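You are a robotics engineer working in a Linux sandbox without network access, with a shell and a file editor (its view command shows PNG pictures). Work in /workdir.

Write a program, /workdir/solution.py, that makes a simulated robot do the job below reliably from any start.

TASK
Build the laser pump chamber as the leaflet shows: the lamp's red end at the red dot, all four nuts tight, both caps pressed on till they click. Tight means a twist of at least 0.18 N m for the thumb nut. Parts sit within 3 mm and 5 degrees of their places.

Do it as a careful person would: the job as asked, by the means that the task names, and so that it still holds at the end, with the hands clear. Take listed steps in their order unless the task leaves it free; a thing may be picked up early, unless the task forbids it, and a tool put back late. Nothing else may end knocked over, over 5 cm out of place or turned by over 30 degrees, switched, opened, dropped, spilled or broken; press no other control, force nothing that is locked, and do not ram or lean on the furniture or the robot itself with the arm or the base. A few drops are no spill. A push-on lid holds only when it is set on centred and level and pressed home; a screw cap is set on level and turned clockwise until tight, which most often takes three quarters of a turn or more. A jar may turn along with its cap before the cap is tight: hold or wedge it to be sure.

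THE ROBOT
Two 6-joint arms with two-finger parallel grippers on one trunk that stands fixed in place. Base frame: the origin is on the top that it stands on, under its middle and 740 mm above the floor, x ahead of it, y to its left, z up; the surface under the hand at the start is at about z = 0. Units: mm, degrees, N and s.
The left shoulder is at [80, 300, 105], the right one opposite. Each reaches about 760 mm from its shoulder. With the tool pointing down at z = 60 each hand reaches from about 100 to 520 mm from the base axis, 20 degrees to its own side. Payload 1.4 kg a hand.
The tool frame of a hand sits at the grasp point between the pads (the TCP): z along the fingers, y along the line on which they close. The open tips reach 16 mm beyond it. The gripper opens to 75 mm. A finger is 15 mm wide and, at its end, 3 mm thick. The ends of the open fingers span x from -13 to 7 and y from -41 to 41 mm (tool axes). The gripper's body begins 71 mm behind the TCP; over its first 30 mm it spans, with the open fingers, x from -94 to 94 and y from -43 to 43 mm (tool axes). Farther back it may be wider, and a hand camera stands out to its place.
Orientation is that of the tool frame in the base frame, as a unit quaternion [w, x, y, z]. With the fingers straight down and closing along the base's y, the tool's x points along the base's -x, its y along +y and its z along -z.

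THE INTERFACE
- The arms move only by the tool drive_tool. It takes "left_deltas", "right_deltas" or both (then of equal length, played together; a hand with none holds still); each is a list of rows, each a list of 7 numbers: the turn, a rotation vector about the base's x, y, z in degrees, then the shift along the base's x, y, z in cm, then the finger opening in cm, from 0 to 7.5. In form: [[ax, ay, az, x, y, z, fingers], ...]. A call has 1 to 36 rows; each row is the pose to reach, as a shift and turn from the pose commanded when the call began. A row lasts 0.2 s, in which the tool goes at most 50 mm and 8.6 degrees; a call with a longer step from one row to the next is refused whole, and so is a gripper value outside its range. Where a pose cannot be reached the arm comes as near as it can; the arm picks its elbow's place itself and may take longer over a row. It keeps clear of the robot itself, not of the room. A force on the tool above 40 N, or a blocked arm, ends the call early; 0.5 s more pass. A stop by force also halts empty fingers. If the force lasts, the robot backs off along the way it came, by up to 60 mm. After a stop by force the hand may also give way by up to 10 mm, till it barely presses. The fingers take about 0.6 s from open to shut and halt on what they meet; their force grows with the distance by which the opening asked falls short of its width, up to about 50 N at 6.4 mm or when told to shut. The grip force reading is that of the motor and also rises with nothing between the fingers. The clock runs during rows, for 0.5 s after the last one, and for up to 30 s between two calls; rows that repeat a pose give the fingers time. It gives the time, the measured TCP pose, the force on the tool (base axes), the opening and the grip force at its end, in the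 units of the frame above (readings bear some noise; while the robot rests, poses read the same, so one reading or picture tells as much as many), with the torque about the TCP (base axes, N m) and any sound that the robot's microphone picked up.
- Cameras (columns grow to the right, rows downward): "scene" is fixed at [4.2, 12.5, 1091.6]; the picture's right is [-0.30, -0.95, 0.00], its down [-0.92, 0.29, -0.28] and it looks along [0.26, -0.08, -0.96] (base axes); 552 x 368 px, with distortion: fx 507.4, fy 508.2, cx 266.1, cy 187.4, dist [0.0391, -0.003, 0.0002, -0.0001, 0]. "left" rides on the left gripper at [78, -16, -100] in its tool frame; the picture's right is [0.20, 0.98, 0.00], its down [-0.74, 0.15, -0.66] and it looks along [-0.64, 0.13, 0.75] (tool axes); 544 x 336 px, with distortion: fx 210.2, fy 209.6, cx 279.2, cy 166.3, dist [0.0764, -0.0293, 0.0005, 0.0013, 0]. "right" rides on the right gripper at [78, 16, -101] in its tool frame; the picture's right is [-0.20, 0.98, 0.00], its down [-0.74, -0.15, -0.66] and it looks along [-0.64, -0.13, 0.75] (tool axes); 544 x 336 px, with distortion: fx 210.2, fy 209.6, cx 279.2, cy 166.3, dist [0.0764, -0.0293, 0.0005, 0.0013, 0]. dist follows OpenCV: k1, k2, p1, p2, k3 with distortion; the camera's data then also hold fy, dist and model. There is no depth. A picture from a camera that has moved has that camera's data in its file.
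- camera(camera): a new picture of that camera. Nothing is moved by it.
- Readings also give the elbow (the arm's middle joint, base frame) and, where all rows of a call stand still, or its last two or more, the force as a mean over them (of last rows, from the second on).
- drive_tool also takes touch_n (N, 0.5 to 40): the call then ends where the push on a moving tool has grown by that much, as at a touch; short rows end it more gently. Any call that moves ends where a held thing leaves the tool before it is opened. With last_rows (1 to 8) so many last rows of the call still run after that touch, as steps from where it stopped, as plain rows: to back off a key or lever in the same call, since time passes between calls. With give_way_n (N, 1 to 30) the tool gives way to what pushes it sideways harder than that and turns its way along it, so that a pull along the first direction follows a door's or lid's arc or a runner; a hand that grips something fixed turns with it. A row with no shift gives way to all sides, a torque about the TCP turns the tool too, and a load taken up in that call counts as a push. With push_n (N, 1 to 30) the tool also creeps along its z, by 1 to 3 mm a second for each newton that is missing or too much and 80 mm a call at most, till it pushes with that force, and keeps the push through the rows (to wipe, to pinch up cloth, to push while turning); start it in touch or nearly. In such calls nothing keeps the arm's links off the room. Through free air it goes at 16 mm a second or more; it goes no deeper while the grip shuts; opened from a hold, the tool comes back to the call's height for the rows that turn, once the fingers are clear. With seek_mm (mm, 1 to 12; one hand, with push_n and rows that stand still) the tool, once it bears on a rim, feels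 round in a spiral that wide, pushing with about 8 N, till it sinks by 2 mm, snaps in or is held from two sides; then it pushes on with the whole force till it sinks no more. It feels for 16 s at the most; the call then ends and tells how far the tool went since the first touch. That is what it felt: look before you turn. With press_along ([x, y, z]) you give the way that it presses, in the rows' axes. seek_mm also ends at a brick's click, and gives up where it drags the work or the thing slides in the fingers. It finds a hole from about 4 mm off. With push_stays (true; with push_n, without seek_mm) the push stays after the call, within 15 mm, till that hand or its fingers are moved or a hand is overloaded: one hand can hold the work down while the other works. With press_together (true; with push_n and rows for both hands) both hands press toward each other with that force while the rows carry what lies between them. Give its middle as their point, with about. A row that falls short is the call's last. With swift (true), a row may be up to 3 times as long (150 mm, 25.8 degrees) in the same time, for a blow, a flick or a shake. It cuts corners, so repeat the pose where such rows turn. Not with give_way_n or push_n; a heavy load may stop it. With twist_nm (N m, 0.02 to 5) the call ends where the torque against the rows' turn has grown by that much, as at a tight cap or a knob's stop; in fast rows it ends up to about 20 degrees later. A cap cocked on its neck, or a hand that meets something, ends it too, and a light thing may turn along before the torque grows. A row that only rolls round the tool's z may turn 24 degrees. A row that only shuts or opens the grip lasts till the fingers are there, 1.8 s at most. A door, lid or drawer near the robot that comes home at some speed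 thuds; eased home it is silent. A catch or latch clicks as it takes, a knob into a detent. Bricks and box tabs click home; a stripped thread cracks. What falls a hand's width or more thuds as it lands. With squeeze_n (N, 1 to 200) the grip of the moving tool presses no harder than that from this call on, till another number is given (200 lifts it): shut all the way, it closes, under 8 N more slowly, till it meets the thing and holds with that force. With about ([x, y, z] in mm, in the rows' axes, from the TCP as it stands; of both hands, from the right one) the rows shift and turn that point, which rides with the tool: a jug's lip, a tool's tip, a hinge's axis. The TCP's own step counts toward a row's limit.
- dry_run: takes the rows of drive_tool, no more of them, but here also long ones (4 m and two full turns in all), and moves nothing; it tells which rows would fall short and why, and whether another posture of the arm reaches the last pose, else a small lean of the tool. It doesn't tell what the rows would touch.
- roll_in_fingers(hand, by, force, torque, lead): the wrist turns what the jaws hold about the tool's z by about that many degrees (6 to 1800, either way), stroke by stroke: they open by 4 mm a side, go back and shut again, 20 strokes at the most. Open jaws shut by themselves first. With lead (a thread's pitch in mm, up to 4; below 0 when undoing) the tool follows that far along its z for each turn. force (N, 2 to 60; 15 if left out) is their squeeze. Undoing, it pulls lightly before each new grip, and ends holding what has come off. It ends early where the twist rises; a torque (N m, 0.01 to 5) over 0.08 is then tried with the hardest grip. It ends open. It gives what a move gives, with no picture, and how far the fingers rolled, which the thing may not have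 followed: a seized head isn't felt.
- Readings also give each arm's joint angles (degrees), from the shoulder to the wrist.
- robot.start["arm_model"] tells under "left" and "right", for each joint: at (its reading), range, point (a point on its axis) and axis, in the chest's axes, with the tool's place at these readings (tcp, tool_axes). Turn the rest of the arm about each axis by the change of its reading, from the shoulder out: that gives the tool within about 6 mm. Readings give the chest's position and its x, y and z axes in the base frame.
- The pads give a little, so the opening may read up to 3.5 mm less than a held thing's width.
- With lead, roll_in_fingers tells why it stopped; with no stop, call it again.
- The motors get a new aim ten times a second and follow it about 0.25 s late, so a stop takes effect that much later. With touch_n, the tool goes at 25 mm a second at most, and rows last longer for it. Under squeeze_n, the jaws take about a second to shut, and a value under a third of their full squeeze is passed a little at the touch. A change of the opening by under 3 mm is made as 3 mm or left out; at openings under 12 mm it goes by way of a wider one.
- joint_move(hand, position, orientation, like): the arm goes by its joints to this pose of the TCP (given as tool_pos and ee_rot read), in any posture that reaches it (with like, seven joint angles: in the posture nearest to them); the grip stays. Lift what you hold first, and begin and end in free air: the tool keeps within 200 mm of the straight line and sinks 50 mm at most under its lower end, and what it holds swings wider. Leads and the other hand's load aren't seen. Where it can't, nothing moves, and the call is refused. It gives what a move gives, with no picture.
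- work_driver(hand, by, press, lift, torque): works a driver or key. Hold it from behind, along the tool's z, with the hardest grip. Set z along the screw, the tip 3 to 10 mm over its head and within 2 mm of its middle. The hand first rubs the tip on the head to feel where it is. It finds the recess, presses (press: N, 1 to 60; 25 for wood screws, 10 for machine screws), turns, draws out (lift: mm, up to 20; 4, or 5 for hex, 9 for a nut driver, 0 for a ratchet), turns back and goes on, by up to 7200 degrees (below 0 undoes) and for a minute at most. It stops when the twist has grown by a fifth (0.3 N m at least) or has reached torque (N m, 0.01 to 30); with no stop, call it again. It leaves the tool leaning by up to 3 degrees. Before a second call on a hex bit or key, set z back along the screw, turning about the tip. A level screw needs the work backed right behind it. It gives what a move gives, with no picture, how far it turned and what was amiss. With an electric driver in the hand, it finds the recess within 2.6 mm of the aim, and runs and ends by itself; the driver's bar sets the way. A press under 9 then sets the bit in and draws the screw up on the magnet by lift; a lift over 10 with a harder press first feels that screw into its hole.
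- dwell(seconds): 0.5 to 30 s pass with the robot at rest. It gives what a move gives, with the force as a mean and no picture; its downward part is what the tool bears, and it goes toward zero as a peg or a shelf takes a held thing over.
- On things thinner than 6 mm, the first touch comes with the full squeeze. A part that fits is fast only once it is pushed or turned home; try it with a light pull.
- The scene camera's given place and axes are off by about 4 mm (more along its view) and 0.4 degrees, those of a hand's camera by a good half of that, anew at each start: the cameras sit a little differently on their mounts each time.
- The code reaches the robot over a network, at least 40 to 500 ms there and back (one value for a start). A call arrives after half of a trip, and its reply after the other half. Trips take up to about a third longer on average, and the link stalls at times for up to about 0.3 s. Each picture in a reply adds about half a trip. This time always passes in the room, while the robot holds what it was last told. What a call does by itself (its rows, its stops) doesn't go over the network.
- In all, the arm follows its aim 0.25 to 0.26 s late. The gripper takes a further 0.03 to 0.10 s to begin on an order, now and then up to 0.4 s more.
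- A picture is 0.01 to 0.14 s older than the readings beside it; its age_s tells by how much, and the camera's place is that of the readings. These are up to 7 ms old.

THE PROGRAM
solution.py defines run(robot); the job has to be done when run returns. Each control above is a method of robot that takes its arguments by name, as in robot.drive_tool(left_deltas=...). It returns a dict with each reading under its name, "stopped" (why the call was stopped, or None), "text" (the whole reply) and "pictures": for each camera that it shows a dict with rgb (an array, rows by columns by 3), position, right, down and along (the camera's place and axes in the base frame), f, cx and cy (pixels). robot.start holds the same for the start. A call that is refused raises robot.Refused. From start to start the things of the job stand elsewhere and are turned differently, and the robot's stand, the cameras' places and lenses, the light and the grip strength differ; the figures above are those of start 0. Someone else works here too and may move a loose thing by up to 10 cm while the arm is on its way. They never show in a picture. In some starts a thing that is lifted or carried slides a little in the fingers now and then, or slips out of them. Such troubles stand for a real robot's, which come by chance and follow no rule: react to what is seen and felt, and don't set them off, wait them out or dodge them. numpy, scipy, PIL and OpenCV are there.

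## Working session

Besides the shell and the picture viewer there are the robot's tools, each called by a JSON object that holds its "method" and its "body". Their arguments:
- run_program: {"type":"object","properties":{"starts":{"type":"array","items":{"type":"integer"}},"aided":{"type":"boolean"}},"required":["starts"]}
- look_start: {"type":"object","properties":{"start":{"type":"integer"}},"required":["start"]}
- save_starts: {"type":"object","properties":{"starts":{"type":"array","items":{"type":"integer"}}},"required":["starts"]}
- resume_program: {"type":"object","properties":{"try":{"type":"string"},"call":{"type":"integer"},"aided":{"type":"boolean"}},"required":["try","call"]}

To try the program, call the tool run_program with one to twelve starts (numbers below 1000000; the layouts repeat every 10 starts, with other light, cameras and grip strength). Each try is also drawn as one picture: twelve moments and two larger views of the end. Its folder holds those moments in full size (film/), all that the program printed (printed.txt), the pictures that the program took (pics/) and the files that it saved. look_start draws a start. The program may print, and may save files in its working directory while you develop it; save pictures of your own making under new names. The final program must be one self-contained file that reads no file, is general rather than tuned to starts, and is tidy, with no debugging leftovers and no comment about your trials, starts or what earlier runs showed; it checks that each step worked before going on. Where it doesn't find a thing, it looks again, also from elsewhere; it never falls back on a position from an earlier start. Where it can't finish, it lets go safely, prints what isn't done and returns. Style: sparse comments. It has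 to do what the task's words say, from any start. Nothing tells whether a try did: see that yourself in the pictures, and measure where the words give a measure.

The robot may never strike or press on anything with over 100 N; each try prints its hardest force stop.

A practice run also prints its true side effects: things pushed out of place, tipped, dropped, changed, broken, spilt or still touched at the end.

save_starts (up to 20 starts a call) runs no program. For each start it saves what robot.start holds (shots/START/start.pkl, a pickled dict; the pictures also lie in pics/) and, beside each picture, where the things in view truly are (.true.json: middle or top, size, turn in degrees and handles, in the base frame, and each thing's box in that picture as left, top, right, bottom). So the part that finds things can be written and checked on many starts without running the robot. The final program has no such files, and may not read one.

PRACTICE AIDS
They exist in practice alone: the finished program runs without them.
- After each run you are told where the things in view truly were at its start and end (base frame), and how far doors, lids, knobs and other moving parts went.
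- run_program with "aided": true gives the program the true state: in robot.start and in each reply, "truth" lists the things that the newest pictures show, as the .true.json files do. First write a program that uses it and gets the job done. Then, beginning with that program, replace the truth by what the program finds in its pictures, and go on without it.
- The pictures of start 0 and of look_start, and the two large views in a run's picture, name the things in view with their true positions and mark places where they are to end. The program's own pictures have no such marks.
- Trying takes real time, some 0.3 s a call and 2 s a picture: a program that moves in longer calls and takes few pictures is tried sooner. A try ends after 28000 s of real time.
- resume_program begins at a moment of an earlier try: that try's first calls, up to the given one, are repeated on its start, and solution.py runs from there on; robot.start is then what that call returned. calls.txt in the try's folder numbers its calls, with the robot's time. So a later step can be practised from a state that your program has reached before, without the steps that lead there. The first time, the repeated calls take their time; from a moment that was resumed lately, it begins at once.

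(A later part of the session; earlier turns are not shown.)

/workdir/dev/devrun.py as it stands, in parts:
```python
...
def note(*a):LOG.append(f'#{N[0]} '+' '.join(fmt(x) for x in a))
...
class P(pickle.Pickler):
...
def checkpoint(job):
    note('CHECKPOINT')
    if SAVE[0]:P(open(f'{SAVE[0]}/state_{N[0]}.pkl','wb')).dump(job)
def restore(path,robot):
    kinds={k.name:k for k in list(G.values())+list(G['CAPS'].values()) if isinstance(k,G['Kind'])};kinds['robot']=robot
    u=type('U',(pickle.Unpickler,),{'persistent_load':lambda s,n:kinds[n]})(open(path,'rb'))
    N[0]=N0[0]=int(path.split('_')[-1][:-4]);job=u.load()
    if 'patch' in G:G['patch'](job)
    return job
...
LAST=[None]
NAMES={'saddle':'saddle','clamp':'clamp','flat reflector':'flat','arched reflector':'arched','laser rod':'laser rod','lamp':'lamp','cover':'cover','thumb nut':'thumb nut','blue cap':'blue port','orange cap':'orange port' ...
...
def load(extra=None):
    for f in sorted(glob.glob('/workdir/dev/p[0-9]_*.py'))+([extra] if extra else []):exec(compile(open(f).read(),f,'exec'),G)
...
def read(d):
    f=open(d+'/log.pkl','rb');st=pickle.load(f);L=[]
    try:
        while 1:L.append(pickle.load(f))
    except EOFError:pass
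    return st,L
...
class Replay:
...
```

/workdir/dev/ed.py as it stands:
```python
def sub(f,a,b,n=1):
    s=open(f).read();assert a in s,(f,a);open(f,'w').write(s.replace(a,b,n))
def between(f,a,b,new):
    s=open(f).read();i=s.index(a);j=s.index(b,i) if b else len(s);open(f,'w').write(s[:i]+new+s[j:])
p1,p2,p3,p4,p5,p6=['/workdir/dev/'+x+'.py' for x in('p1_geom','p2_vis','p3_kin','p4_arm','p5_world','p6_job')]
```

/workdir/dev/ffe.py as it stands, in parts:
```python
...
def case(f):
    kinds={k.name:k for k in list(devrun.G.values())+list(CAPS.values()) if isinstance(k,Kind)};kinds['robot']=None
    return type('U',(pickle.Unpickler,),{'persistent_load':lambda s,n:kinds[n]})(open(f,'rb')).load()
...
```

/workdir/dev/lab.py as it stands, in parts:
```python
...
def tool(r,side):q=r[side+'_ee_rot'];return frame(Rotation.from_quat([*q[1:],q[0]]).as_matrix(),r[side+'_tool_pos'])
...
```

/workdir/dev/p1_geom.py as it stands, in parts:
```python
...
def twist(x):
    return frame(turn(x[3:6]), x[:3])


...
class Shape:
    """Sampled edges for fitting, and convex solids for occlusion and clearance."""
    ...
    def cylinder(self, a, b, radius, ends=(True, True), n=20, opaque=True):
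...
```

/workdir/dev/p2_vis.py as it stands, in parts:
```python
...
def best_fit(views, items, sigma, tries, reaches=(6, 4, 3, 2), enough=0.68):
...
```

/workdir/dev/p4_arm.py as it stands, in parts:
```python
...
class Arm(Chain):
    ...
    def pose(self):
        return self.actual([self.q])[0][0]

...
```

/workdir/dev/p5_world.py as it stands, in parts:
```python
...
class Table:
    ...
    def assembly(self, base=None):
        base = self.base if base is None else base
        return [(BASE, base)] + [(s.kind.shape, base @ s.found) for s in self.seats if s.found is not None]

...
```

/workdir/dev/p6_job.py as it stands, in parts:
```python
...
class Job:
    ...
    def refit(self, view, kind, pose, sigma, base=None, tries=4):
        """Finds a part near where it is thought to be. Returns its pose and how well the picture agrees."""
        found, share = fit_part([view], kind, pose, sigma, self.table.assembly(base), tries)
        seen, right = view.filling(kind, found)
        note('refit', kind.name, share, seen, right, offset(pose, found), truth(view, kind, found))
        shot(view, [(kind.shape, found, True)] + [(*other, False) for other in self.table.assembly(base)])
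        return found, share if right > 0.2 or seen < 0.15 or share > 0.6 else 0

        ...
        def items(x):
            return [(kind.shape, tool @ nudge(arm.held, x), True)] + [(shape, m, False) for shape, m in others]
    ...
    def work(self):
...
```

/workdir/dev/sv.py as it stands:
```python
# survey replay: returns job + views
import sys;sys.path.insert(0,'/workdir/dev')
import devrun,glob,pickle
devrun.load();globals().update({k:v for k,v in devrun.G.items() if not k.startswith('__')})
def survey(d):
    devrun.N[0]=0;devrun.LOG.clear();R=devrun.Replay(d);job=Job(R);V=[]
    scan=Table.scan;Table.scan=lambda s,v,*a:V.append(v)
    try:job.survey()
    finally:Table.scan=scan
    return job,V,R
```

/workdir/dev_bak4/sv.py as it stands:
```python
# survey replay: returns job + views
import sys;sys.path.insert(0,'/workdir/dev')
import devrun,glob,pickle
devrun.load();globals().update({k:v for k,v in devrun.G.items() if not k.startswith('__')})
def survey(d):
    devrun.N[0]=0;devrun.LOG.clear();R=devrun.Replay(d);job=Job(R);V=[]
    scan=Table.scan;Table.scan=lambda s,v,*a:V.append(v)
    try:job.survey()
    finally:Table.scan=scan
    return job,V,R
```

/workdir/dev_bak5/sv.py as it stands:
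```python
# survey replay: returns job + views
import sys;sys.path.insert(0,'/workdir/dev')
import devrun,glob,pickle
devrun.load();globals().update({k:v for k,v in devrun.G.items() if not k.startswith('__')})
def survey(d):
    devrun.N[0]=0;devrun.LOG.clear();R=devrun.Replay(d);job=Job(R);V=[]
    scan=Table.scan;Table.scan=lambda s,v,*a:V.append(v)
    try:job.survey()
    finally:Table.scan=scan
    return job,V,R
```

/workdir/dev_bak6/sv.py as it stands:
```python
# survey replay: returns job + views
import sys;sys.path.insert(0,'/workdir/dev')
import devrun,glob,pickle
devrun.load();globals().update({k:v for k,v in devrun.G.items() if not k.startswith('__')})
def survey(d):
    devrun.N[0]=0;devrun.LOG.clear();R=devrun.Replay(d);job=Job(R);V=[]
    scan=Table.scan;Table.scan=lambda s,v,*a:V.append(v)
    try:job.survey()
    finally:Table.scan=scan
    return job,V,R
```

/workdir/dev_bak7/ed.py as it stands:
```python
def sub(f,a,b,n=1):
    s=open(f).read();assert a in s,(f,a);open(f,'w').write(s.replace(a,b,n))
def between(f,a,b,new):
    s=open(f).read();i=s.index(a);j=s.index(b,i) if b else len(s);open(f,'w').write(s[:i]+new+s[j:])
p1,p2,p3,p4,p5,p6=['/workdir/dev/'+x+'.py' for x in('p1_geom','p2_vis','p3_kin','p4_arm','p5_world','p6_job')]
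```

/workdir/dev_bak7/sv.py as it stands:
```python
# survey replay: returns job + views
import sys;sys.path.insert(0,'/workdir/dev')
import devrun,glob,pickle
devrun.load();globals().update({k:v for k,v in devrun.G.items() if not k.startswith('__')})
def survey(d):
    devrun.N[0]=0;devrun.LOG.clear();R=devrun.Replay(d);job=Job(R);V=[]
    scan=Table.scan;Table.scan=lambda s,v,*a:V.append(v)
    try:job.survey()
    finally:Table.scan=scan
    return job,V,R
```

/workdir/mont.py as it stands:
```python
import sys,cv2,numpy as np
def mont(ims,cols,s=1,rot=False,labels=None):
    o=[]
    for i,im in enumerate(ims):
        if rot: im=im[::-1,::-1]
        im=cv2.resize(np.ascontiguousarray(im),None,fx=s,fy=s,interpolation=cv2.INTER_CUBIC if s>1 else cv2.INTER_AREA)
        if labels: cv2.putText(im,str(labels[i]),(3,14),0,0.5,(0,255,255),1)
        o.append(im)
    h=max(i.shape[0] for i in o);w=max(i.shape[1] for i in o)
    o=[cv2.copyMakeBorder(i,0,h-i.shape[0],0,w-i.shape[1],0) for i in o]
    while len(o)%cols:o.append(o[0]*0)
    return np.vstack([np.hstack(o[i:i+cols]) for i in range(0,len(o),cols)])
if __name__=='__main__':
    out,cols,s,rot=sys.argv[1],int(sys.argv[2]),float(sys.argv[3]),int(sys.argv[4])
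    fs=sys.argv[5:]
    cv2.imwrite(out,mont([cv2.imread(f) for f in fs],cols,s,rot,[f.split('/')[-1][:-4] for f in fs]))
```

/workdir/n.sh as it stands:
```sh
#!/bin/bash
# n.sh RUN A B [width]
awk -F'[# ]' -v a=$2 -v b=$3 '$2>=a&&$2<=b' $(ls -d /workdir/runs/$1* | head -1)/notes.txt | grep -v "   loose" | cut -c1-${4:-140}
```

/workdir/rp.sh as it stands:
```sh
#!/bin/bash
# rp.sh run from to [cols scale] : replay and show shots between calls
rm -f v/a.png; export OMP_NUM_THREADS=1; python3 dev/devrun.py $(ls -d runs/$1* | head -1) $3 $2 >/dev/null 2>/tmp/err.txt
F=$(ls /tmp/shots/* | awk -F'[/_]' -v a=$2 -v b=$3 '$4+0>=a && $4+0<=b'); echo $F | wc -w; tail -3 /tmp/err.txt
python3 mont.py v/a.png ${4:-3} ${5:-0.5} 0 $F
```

```bash
cd /workdir && grep "DROP\|PLACED\|PRINT\|AGAIN\|seated" runs/029_start64/notes.txt | sed -n 7,42p | cut -c1-150
```

```text
#139 PLACED left saddle 0.86 [-0.2 -0.6 -0.4 -0.2 -0.2 0.1] T[332.0 3.0 32.0]y-90t0
#152 DROP flat reflector 0.68 [377.3 3.5 96.3]
#153 PRINT Trouble with the flat reflector: test drop.
#183   seated [-0.7 0.3 -2.3 1.3 -0.0 0.0]
#184   AGAIN Terr[0.6 -1.3 1.7]y-90t179
#194   seated [0.0 1.1 -3.2 0.3 0.4 -0.1]
#198 PLACED flat reflector 0.36 [0.0 0.0 0.0 0.0 0.0 0.0] T[333.0 -49.0 27.0]y-89t180
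#211 DROP laser rod 0.72 [365.3 34.6 101.0]
#212 PRINT Trouble with the laser rod: test drop.
#243   seated [0.2 0.5 0.3 1.1 -0.0 -0.0]
#247 PLACED laser rod 0.76 [0.4 0.2 0.2 -0.4 -0.0 0.4] T[346.0 -50.0 44.0]y91t45
#259 DROP lamp 0.40 [332.9 152.6 80.3]
#260 PRINT Trouble with the lamp: test drop.
#286   seated [0.1 0.9 1.6 -0.6 -0.0 0.3]
#290 PLACED lamp 0.58 [0.6 -0.2 0.8 0.7 0.0 -0.3] T[321.0 -51.0 44.0]y-90t28
#310   AGAIN Terr[0.2 -0.5 -1.0]y-90t1
#320   seated [0.6 0.7 -3.6 0.5 0.3 -0.1]
#321   AGAIN Terr[0.8 -0.7 -0.4]y-90t1
#331   seated [0.9 -0.8 -3.7 0.5 0.3 -0.2]
#332   AGAIN Terr[-0.2 -0.1 -0.5]y-90t1
#343   seated [-0.5 -0.1 -4.1 0.8 0.7 -0.3]
#344   AGAIN Terr[-0.8 -0.8 -0.8]y-90t2
#346 PRINT Trouble with the arched reflector: the arched reflector does not go into its seat.
#372   AGAIN Terr[-0.7 -1.2 -0.6]y-90t1
#382   seated [-1.0 0.3 -3.6 0.9 0.8 0.1]
#383   AGAIN Terr[-0.1 -1.2 -0.1]y-90t1
#393   seated [-0.2 -1.1 -3.7 0.4 0.6 0.0]
#394   AGAIN Terr[0.6 0.0 -0.3]y-90t1
#405   seated [-1.0 -1.2 -3.6 0.3 0.4 -0.2]
#406   AGAIN Terr[-0.1 -0.6 -0.4]y-90t1
#408 PRINT Trouble with the arched reflector: the arched reflector does not go into its seat.
#434   AGAIN Terr[0.0 -0.8 -1.1]y-90t1
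#444   seated [0.8 0.6 -3.6 0.6 0.3 -0.1]
#445   AGAIN Terr[0.4 -0.7 -0.4]y-90t1
#455   seated [-0.9 -1.0 -3.7 0.5 0.1 -0.4]
#456   AGAIN Terr[-0.3 -1.0 -0.3]y-90t1
```

```bash
cd /workdir && ./n.sh 029_start65 168 198 170; ./rp.sh 029_start65 175 197 3 0.5 2>&1 | tail -2
```

```text
#168 PRINT Trouble with the lamp: test drop.
#177 fallen 123 [np.float32(19.0), np.float32(51.0)] ['(1.08 0.22 [333.1 59.0 54.6] 1.44)', '(0.86 0.19 [320.7 54.5 35.5] 0.08)', '(0.79 0.18 [315.6 62.9 61.6] 1.74)']
#177   colour ['(5.82 0.56 [322.7 57.1 31.0] 51.19)', '(5.61 0.55 [322.7 57.1 31.0] 43.61)', '(5.32 0.53 [322.7 57.2 31.0] 25.64)']
#177   lies [322.7 57.1 31.0] 15.86 Terr[0.7 0.1 -1.0]y-93t160
#178 plan lamp 4.85 left 16 20.86 [0.0 1.4 11.4] -92.71 -90.07 [320.2 -48.5 55.1] 5.00
#180 refit lamp 0.54 1.00 0.78 [0.5 -7.0 -3.2 -0.3 -0.2 -0.7] Terr[1.2 -6.8 -4.2]y-93t160
#183 refit lamp 0.53 1.00 0.65 [0.2 0.5 1.3 -0.1 0.2 0.8] Terr[1.4 -6.3 -2.9]y-93t160
#184 gripped [-0.1 0.2 -1.1 0.2 -0.0 -0.1] [0.6 0.3 2.1 0.0 0.2 0.9] 9.30
#186 hold lamp 0.47 [0.6 0.2 -0.2 -0.0 0.4 -0.0] 9.30 Terr[1.0 -5.6 -2.0]y-93t160
#189 hold lamp 0.54 [0.2 0.0 -0.4 -0.0 1.0 -0.2] 9.30 Terr[0.8 -3.9 -2.3]y-90t168
#191   down 8 [1.0 -0.3 -1.9 -0.3 -0.0 0.1]
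#192   home [0.2 -0.2 -0.2 0.3 0.3 -0.0]
#193 hold lamp 0.52 [1.0 0.2 -0.2 0.0 0.1 0.0] 9.30 Terr[0.6 -5.3 -3.2]y-90t168
#193   seated [-0.6 -1.0 -0.7 0.3 -0.2 -0.1]
#197 refit lamp 0.61 0.40 0.71 [0.3 2.0 0.9 0.4 0.0 0.5] Terr[0.1 -4.7 -0.7]y-90t176
#197 PLACED lamp 0.61 [0.3 2.0 0.9 0.4 -0.0 0.5] T[320.0 -44.0 46.0]y-90t176
#197 CHECKPOINT
#198 plan arched reflector 4.14 left 16 9.97 [0.0 2.8 30.7] -10.75 -90.07 [333.2 -47.1 60.9] 10.00
    h=max(i.shape[0] for i in o);w=max(i.shape[1] for i in o)
ValueError: max() iterable argument is empty
```

View /workdir/v/a.png

```text
The path /workdir/v/a.png does not exist. Please provide a valid path.
```

```bash
cd /workdir && cat rp.sh && python3 - <<'E'
exec(open('/workdir/dev/ed.py').read())
f='/workdir/dev/devrun.py'
sub(f,"    note('CHECKPOINT')\n","    note('CHECKPOINT');job._rs=(G['RANDOM'].bit_generator.state,G.get('RNG'),G.get('DROPPED'))\n")
sub(f,"    if 'patch' in G:","    if hasattr(job,'_rs'):\n        G['RANDOM'].bit_generator.state=job._rs[0]\n        if job._rs[1] and 'RNG' in G:G['RNG'],G['DROPPED']=job._rs[1:]\n    if 'patch' in G:")
E
cp -r dev dev_029; OMP_NUM_THREADS=1 timeout 500 python3 dev/devrun.py runs/029_start65 197 >/dev/null; ls /tmp/shots | tail -9 | tr '\n' ' '
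```

```text
#!/bin/bash
# rp.sh run from to [cols scale] : replay and show shots between calls
rm -f v/a.png; export OMP_NUM_THREADS=1; python3 dev/devrun.py $(ls -d runs/$1* | head -1) $3 $2 >/dev/null 2>/tmp/err.txt
F=$(ls /tmp/shots/* | awk -F'[/_]' -v a=$2 -v b=$3 '$4+0>=a && $4+0<=b'); echo $F | wc -w; tail -3 /tmp/err.txt
python3 mont.py v/a.png ${4:-3} ${5:-0.5} 0 $F
0177_33.jpg 0177_34.jpg 0177_35.jpg 0180_36.jpg 0183_37.jpg 0186_38.jpg 0189_39.jpg 0193_40.jpg 0197_41.jpg 
```

```bash
cd /workdir && python3 mont.py v/a.png 2 0.7 0 /tmp/shots/0180_36.jpg /tmp/shots/0186_38.jpg /tmp/shots/0193_40.jpg /tmp/shots/0197_41.jpg
```

```text
(no output)
```

View /workdir/v/a.png

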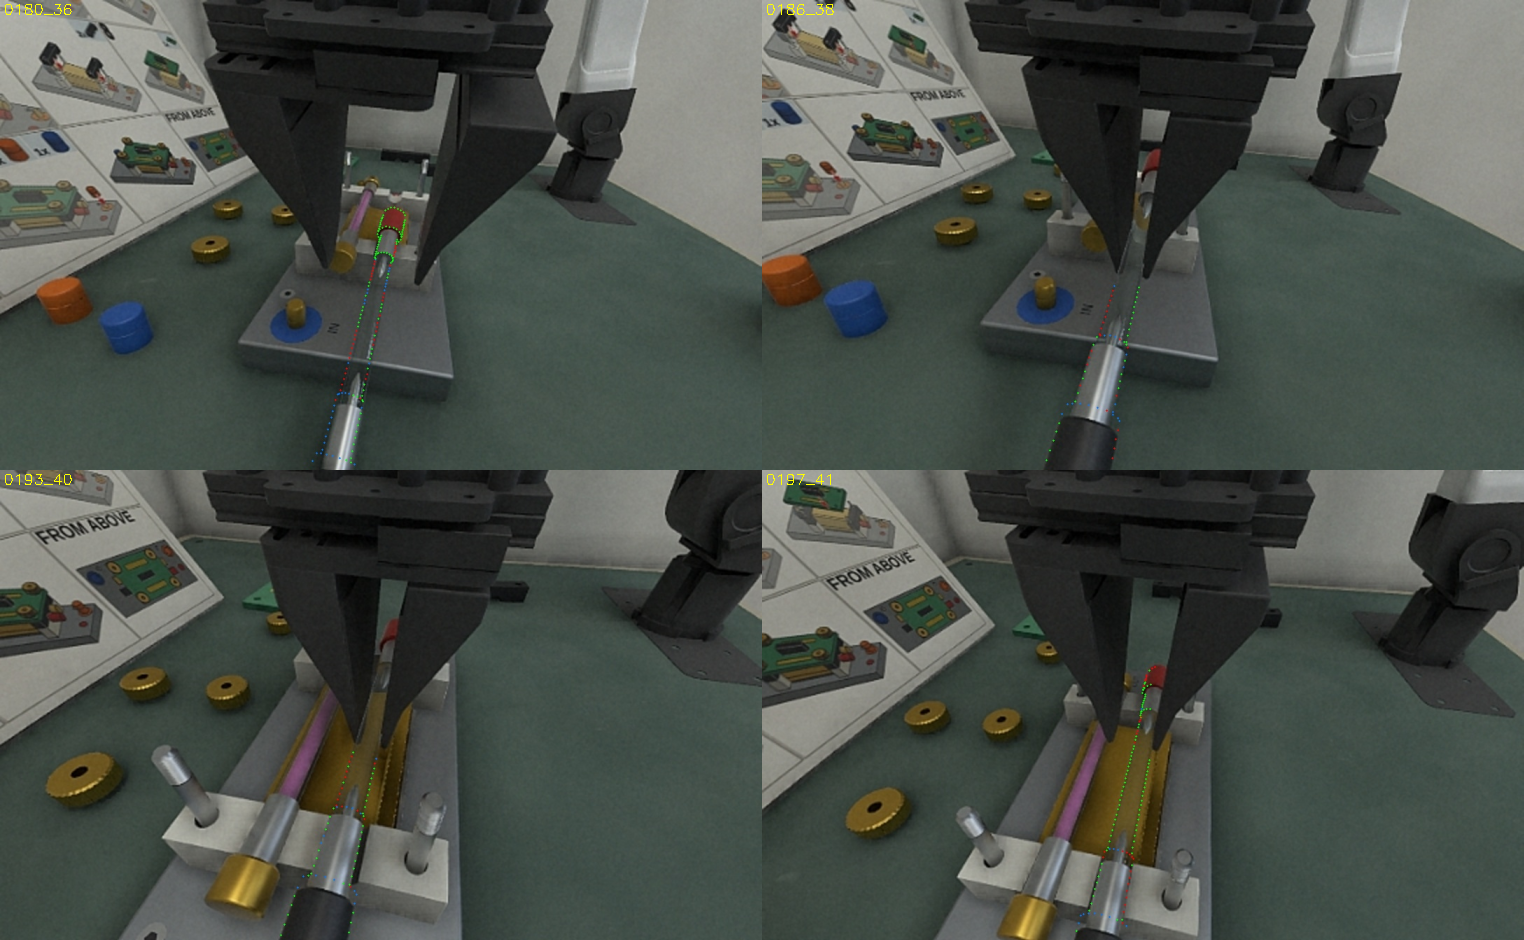

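```bash
cd /workdir && mkdir -p tf && cat > dev/grab2.py <<'E'
# replays from checkpoints; saves tube hold/refit cases to tf/ (and find_fallen cases to ff/ with FF=1)
exec(open('/workdir/dev/sv.py').read())
import os,re
for d in sys.argv[1:]:
    devrun.load(d+'/extra.py' if os.path.exists(d+'/extra.py') else None);G=devrun.G
    notes=open(d+'/notes.txt').read()
    want=[int(n) for n in re.findall(r'#(\d+) (?:hold|refit) (?:lamp|laser)',notes)]
    states=sorted(int(f.split('_')[-1][:-4]) for f in glob.glob(d+'/state_*.pkl'))
    J=G['Job'];hold,refit=J.check_hold,J.refit
    def save(tag,view,kind,pose,others,extra):
        T=[t for t in devrun.LAST[0] or [] if devrun.NAMES[kind.name] in t['name'] and t['centre'][1]<450]
        if T and kind.axis==1:devrun.P(open(f'tf/{d[5:8]}_{d[-2:]}_{devrun.N[0]}_{tag}.pkl','wb')).dump((view,kind,pose,others,extra,np.array(T[0]['centre'])))
    def h(self,arm,view,others=(),wide=True):
        hold(self,arm,view,others,wide);tool=view.pose@G['inv'](arm.mount);save('hold',view,arm.kind,tool@arm.held,others,tool)
    def r(self,view,kind,pose,sigma,base=None,tries=4):
        o=refit(self,view,kind,pose,sigma,base,tries);save('insp' if base is not None else 'pick' if sigma[0]>2 else 'low',view,kind,o[0],self.table.assembly(base),sigma);return o
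    J.check_hold,J.refit=h,r
    for s in sorted({max(x for x in states if x<w) for w in want}):
        nxt=min([x for x in states if x>s],default=1e9)
        R=devrun.Replay(d);R.L=R.L[s:];R.upto=nxt
        job=devrun.restore(f'{d}/state_{s}.pkl',R)
        cuts=[(int(a),float(b)) for a,b in re.findall(r'#(\d+) DROP \D+ ([\d.]+)',notes) if s<int(a)<=nxt]
        G['DROPPED'].clear()
        class Rg:
            def __init__(s):s.v=[0,cuts[0][1]**(1/1.2)] if cuts else [1]
            def random(s):return s.v.pop(0) if s.v else 1
        G['RNG'][0]=Rg()
        try:job.work()
        except devrun.End:pass
E
export OMP_NUM_THREADS=1; ls -d runs/029_start6[0-24-9] | timeout 570 xargs -P2 -n1 python3 dev/grab2.py 2>&1 | grep -v Trouble | tail -5; ls tf | wc -l; rm -f ff/027_64_{90,96,102}.pkl; df -h . | tail -1
```

```text
64
/dev/vda        252G  9.2G   72G  12% /
```

```bash
cd /workdir && cat > dev/tfe.py <<'E'
import sys;sys.path.insert(0,'/workdir/dev')
from ffe import *
def tube(half,core,step,n):
    s=Shape(step)
    for e in (-1,1):
        s.cylinder((0,64.7*e,0),(0,half*e,0),8.45,n=n)
        s.cylinder((0,42.6*e,0),(0,64.7*e,0),5.95,(True,False),n=n)
    return s.cylinder((0,-42.6,0),(0,42.6,0),core,(False,False))
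step,n,sx,tries=float(sys.argv[1]),int(sys.argv[2]),float(sys.argv[3]),int(sys.argv[4])
ROD.shape=tube(76,3.3,step,n);LAMP.shape=tube(86,5,step,n)
res=collections.defaultdict(list)
for f in sorted(glob.glob('tf/*.pkl')):
    view,kind,pose,others,extra,T=case(f);tag=f[-8:-4].strip('_')
    if tag not in('hold','insp'):continue
    if '_65_' in f and kind is LAMP:pose=pose@at(0,5.5*np.sign(pose[1,1]),0)
    hid=[(s,m,False) for s,m in others]
    outs=[]
    for d in (0,-6,6,3):
        p=pose@at(0,d,0)
        sig=[0.5,sx,0.7,1.5,0.3,0.6] if tag=='hold' else [1.5,sx,1.5,1,0.3,1]
        x,sh=best_fit([view],lambda x:[(kind.shape,p@twist(x),True)]+hid,sig,tries,enough=2 if tries>4 else .68)
        outs.append(((inv(pose)@p@twist(x))[1,3],sh))
    res[tag,kind.name].append(outs)
for k,v in res.items():
    v=np.array(v);print(sys.argv[1:],k,len(v),'rms0 %.1f'%np.sqrt((v[:,0,0]**2).mean()),'bad',(np.abs(v[:,:,0])>2).sum(0),'share',np.percentile(v[:,0,1],(0,50)).round(2))
E
export OMP_NUM_THREADS=1; printf '2.5 20 1 4\n2.5 20 4 10\n5 36 4 10\n7 48 4 10\n' | xargs -P2 -L1 python3 dev/tfe.py
```

```text
['2.5', '20', '1', '4'] ('hold', 'laser rod') 15 rms0 0.6 bad [ 1 15 15  7] share [0.5  0.63]
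['2.5', '20', '1', '4'] ('hold', 'lamp') 10 rms0 0.1 bad [ 0 10 10  5] share [0.48 0.62]
['2.5', '20', '1', '4'] ('insp', 'laser rod') 2 rms0 0.1 bad [0 2 2 0] share [0.67 0.71]
['2.5', '20', '1', '4'] ('insp', 'lamp') 1 rms0 0.0 bad [0 1 1 0] share [0.63 0.63]
['2.5', '20', '4', '10'] ('hold', 'laser rod') 15 rms0 0.9 bad [ 1  9 12  2] share [0.5  0.63]
['2.5', '20', '4', '10'] ('hold', 'lamp') 10 rms0 1.0 bad [1 6 6 0] share [0.52 0.63]
['2.5', '20', '4', '10'] ('insp', 'laser rod') 2 rms0 0.3 bad [0 1 0 0] share [0.66 0.71]
['2.5', '20', '4', '10'] ('insp', 'lamp') 1 rms0 0.0 bad [0 1 1 0] share [0.63 0.63]
['5', '36', '4', '10'] ('hold', 'laser rod') 15 rms0 0.6 bad [ 1 10 12  2] share [0.51 0.68]
['5', '36', '4', '10'] ('hold', 'lamp') 10 rms0 0.9 bad [1 6 8 1] share [0.39 0.65]
['5', '36', '4', '10'] ('insp', 'laser rod') 2 rms0 0.5 bad [0 0 0 0] share [0.66 0.69]
['5', '36', '4', '10'] ('insp', 'lamp') 1 rms0 1.1 bad [0 1 1 0] share [0.64 0.64]
['7', '48', '4', '10'] ('hold', 'laser rod') 15 rms0 0.7 bad [ 1 10 12  2] share [0.51 0.69]
['7', '48', '4', '10'] ('hold', 'lamp') 10 rms0 0.8 bad [1 6 6 1] share [0.34 0.69]
['7', '48', '4', '10'] ('insp', 'laser rod') 2 rms0 0.5 bad [0 0 0 0] share [0.63 0.68]
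['7', '48', '4', '10'] ('insp', 'lamp') 1 rms0 1.3 bad [0 1 1 0] share [0.66 0.66]
```

```bash
cd /workdir && python3 - <<'E'
s=open('dev/tfe.py').read()
a=s.index("        x,sh=best_fit");b=s.index("    res[tag")
s=s[:a]+'''        def one(e):
            q=p@at(0,e);x,sh=best_fit([view],lambda x:[(kind.shape,q@twist(x),True)]+hid,sig,tries)
            return sh-0.004*abs(e),(inv(pose)@q@twist(x))[1,3],sh
        outs.append(max(one(e) for e in (0,3,-3,6,-6,9,-9))[1:])
    if abs(outs[0][0])>2:print(f,np.round(outs,2).tolist(),(pose[:3,3]-T).round(1))
'''+s[b:]
s=s.replace("for d in (0,-6,6,3)","for d in (0,-7.5,4.5)")
open('dev/tfe.py','w').write(s)
E
export OMP_NUM_THREADS=1; printf '2.5 20 1.5 1\n2.5 20 1.5 2\n5 36 1.5 1\n5 36 1.5 2\n' | xargs -P2 -L1 python3 dev/tfe.py
```

```text
tf/029_65_166_hold.pkl [[-5.26, 0.64], [-5.67, 0.65], [-5.49, 0.65]] [ 29.9 573.1  36.2]
tf/029_68_273_hold.pkl [[3.22, 0.7], [2.25, 0.66], [3.28, 0.71]] [12.7  2.  -3.8]
['2.5', '20', '1.5', '1'] ('hold', 'laser rod') 15 rms0 0.8 bad [1 1 1] share [0.5  0.62]
['2.5', '20', '1.5', '1'] ('hold', 'lamp') 10 rms0 1.7 bad [1 1 1] share [0.53 0.63]
['2.5', '20', '1.5', '1'] ('insp', 'laser rod') 2 rms0 0.1 bad [0 0 0] share [0.67 0.71]
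['2.5', '20', '1.5', '1'] ('insp', 'lamp') 1 rms0 0.0 bad [0 0 0] share [0.63 0.63]
tf/029_65_166_hold.pkl [[-5.26, 0.64], [-5.67, 0.65], [-5.49, 0.65]] [ 29.9 573.1  36.2]
tf/029_68_273_hold.pkl [[3.22, 0.7], [2.25, 0.66], [3.28, 0.71]] [12.7  2.  -3.8]
['2.5', '20', '1.5', '2'] ('hold', 'laser rod') 15 rms0 0.8 bad [1 1 1] share [0.5  0.62]
['2.5', '20', '1.5', '2'] ('hold', 'lamp') 10 rms0 1.7 bad [1 1 1] share [0.53 0.64]
['2.5', '20', '1.5', '2'] ('insp', 'laser rod') 2 rms0 0.1 bad [0 0 0] share [0.67 0.71]
['2.5', '20', '1.5', '2'] ('insp', 'lamp') 1 rms0 0.0 bad [0 0 0] share [0.64 0.64]
tf/029_65_166_hold.pkl [[-5.78, 0.7], [-5.91, 0.7], [-5.75, 0.69]] [ 29.9 573.1  36.2]
tf/029_68_273_hold.pkl [[3.23, 0.73], [2.18, 0.69], [3.32, 0.73]] [12.7  2.  -3.8]
['5', '36', '1.5', '1'] ('hold', 'laser rod') 15 rms0 0.9 bad [1 1 1] share [0.5  0.68]
['5', '36', '1.5', '1'] ('hold', 'lamp') 10 rms0 1.9 bad [1 1 1] share [0.6  0.67]
['5', '36', '1.5', '1'] ('insp', 'laser rod') 2 rms0 0.3 bad [0 0 0] share [0.65 0.68]
['5', '36', '1.5', '1'] ('insp', 'lamp') 1 rms0 0.3 bad [0 0 0] share [0.61 0.61]
tf/029_65_166_hold.pkl [[-5.78, 0.7], [-5.91, 0.7], [-5.75, 0.69]] [ 29.9 573.1  36.2]
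tf/029_68_273_hold.pkl [[3.23, 0.73], [2.18, 0.69], [3.32, 0.73]] [12.7  2.  -3.8]
['5', '36', '1.5', '2'] ('hold', 'laser rod') 15 rms0 0.8 bad [1 1 1] share [0.5  0.68]
['5', '36', '1.5', '2'] ('hold', 'lamp') 10 rms0 1.9 bad [1 1 1] share [0.6  0.67]
['5', '36', '1.5', '2'] ('insp', 'laser rod') 2 rms0 0.3 bad [0 0 0] share [0.65 0.68]
['5', '36', '1.5', '2'] ('insp', 'lamp') 1 rms0 0.9 bad [0 0 0] share [0.64 0.64]
```

```bash
cd /workdir; ls; wc -l dev/p*.py
```

```text
dev
dev_029
dev_bak3
dev_bak4
dev_bak5
dev_bak6
dev_bak7
fallback_028.py
ff
ffe.sh
geo.py
mont.py
n.sh
pics
rp.sh
runs
shots
sol.sh
solution.py
start0
tf
v
  410 dev/p1_geom.py
  215 dev/p2_vis.py
   96 dev/p3_kin.py
  163 dev/p4_arm.py
  251 dev/p5_world.py
  648 dev/p6_job.py
 1783 total
```

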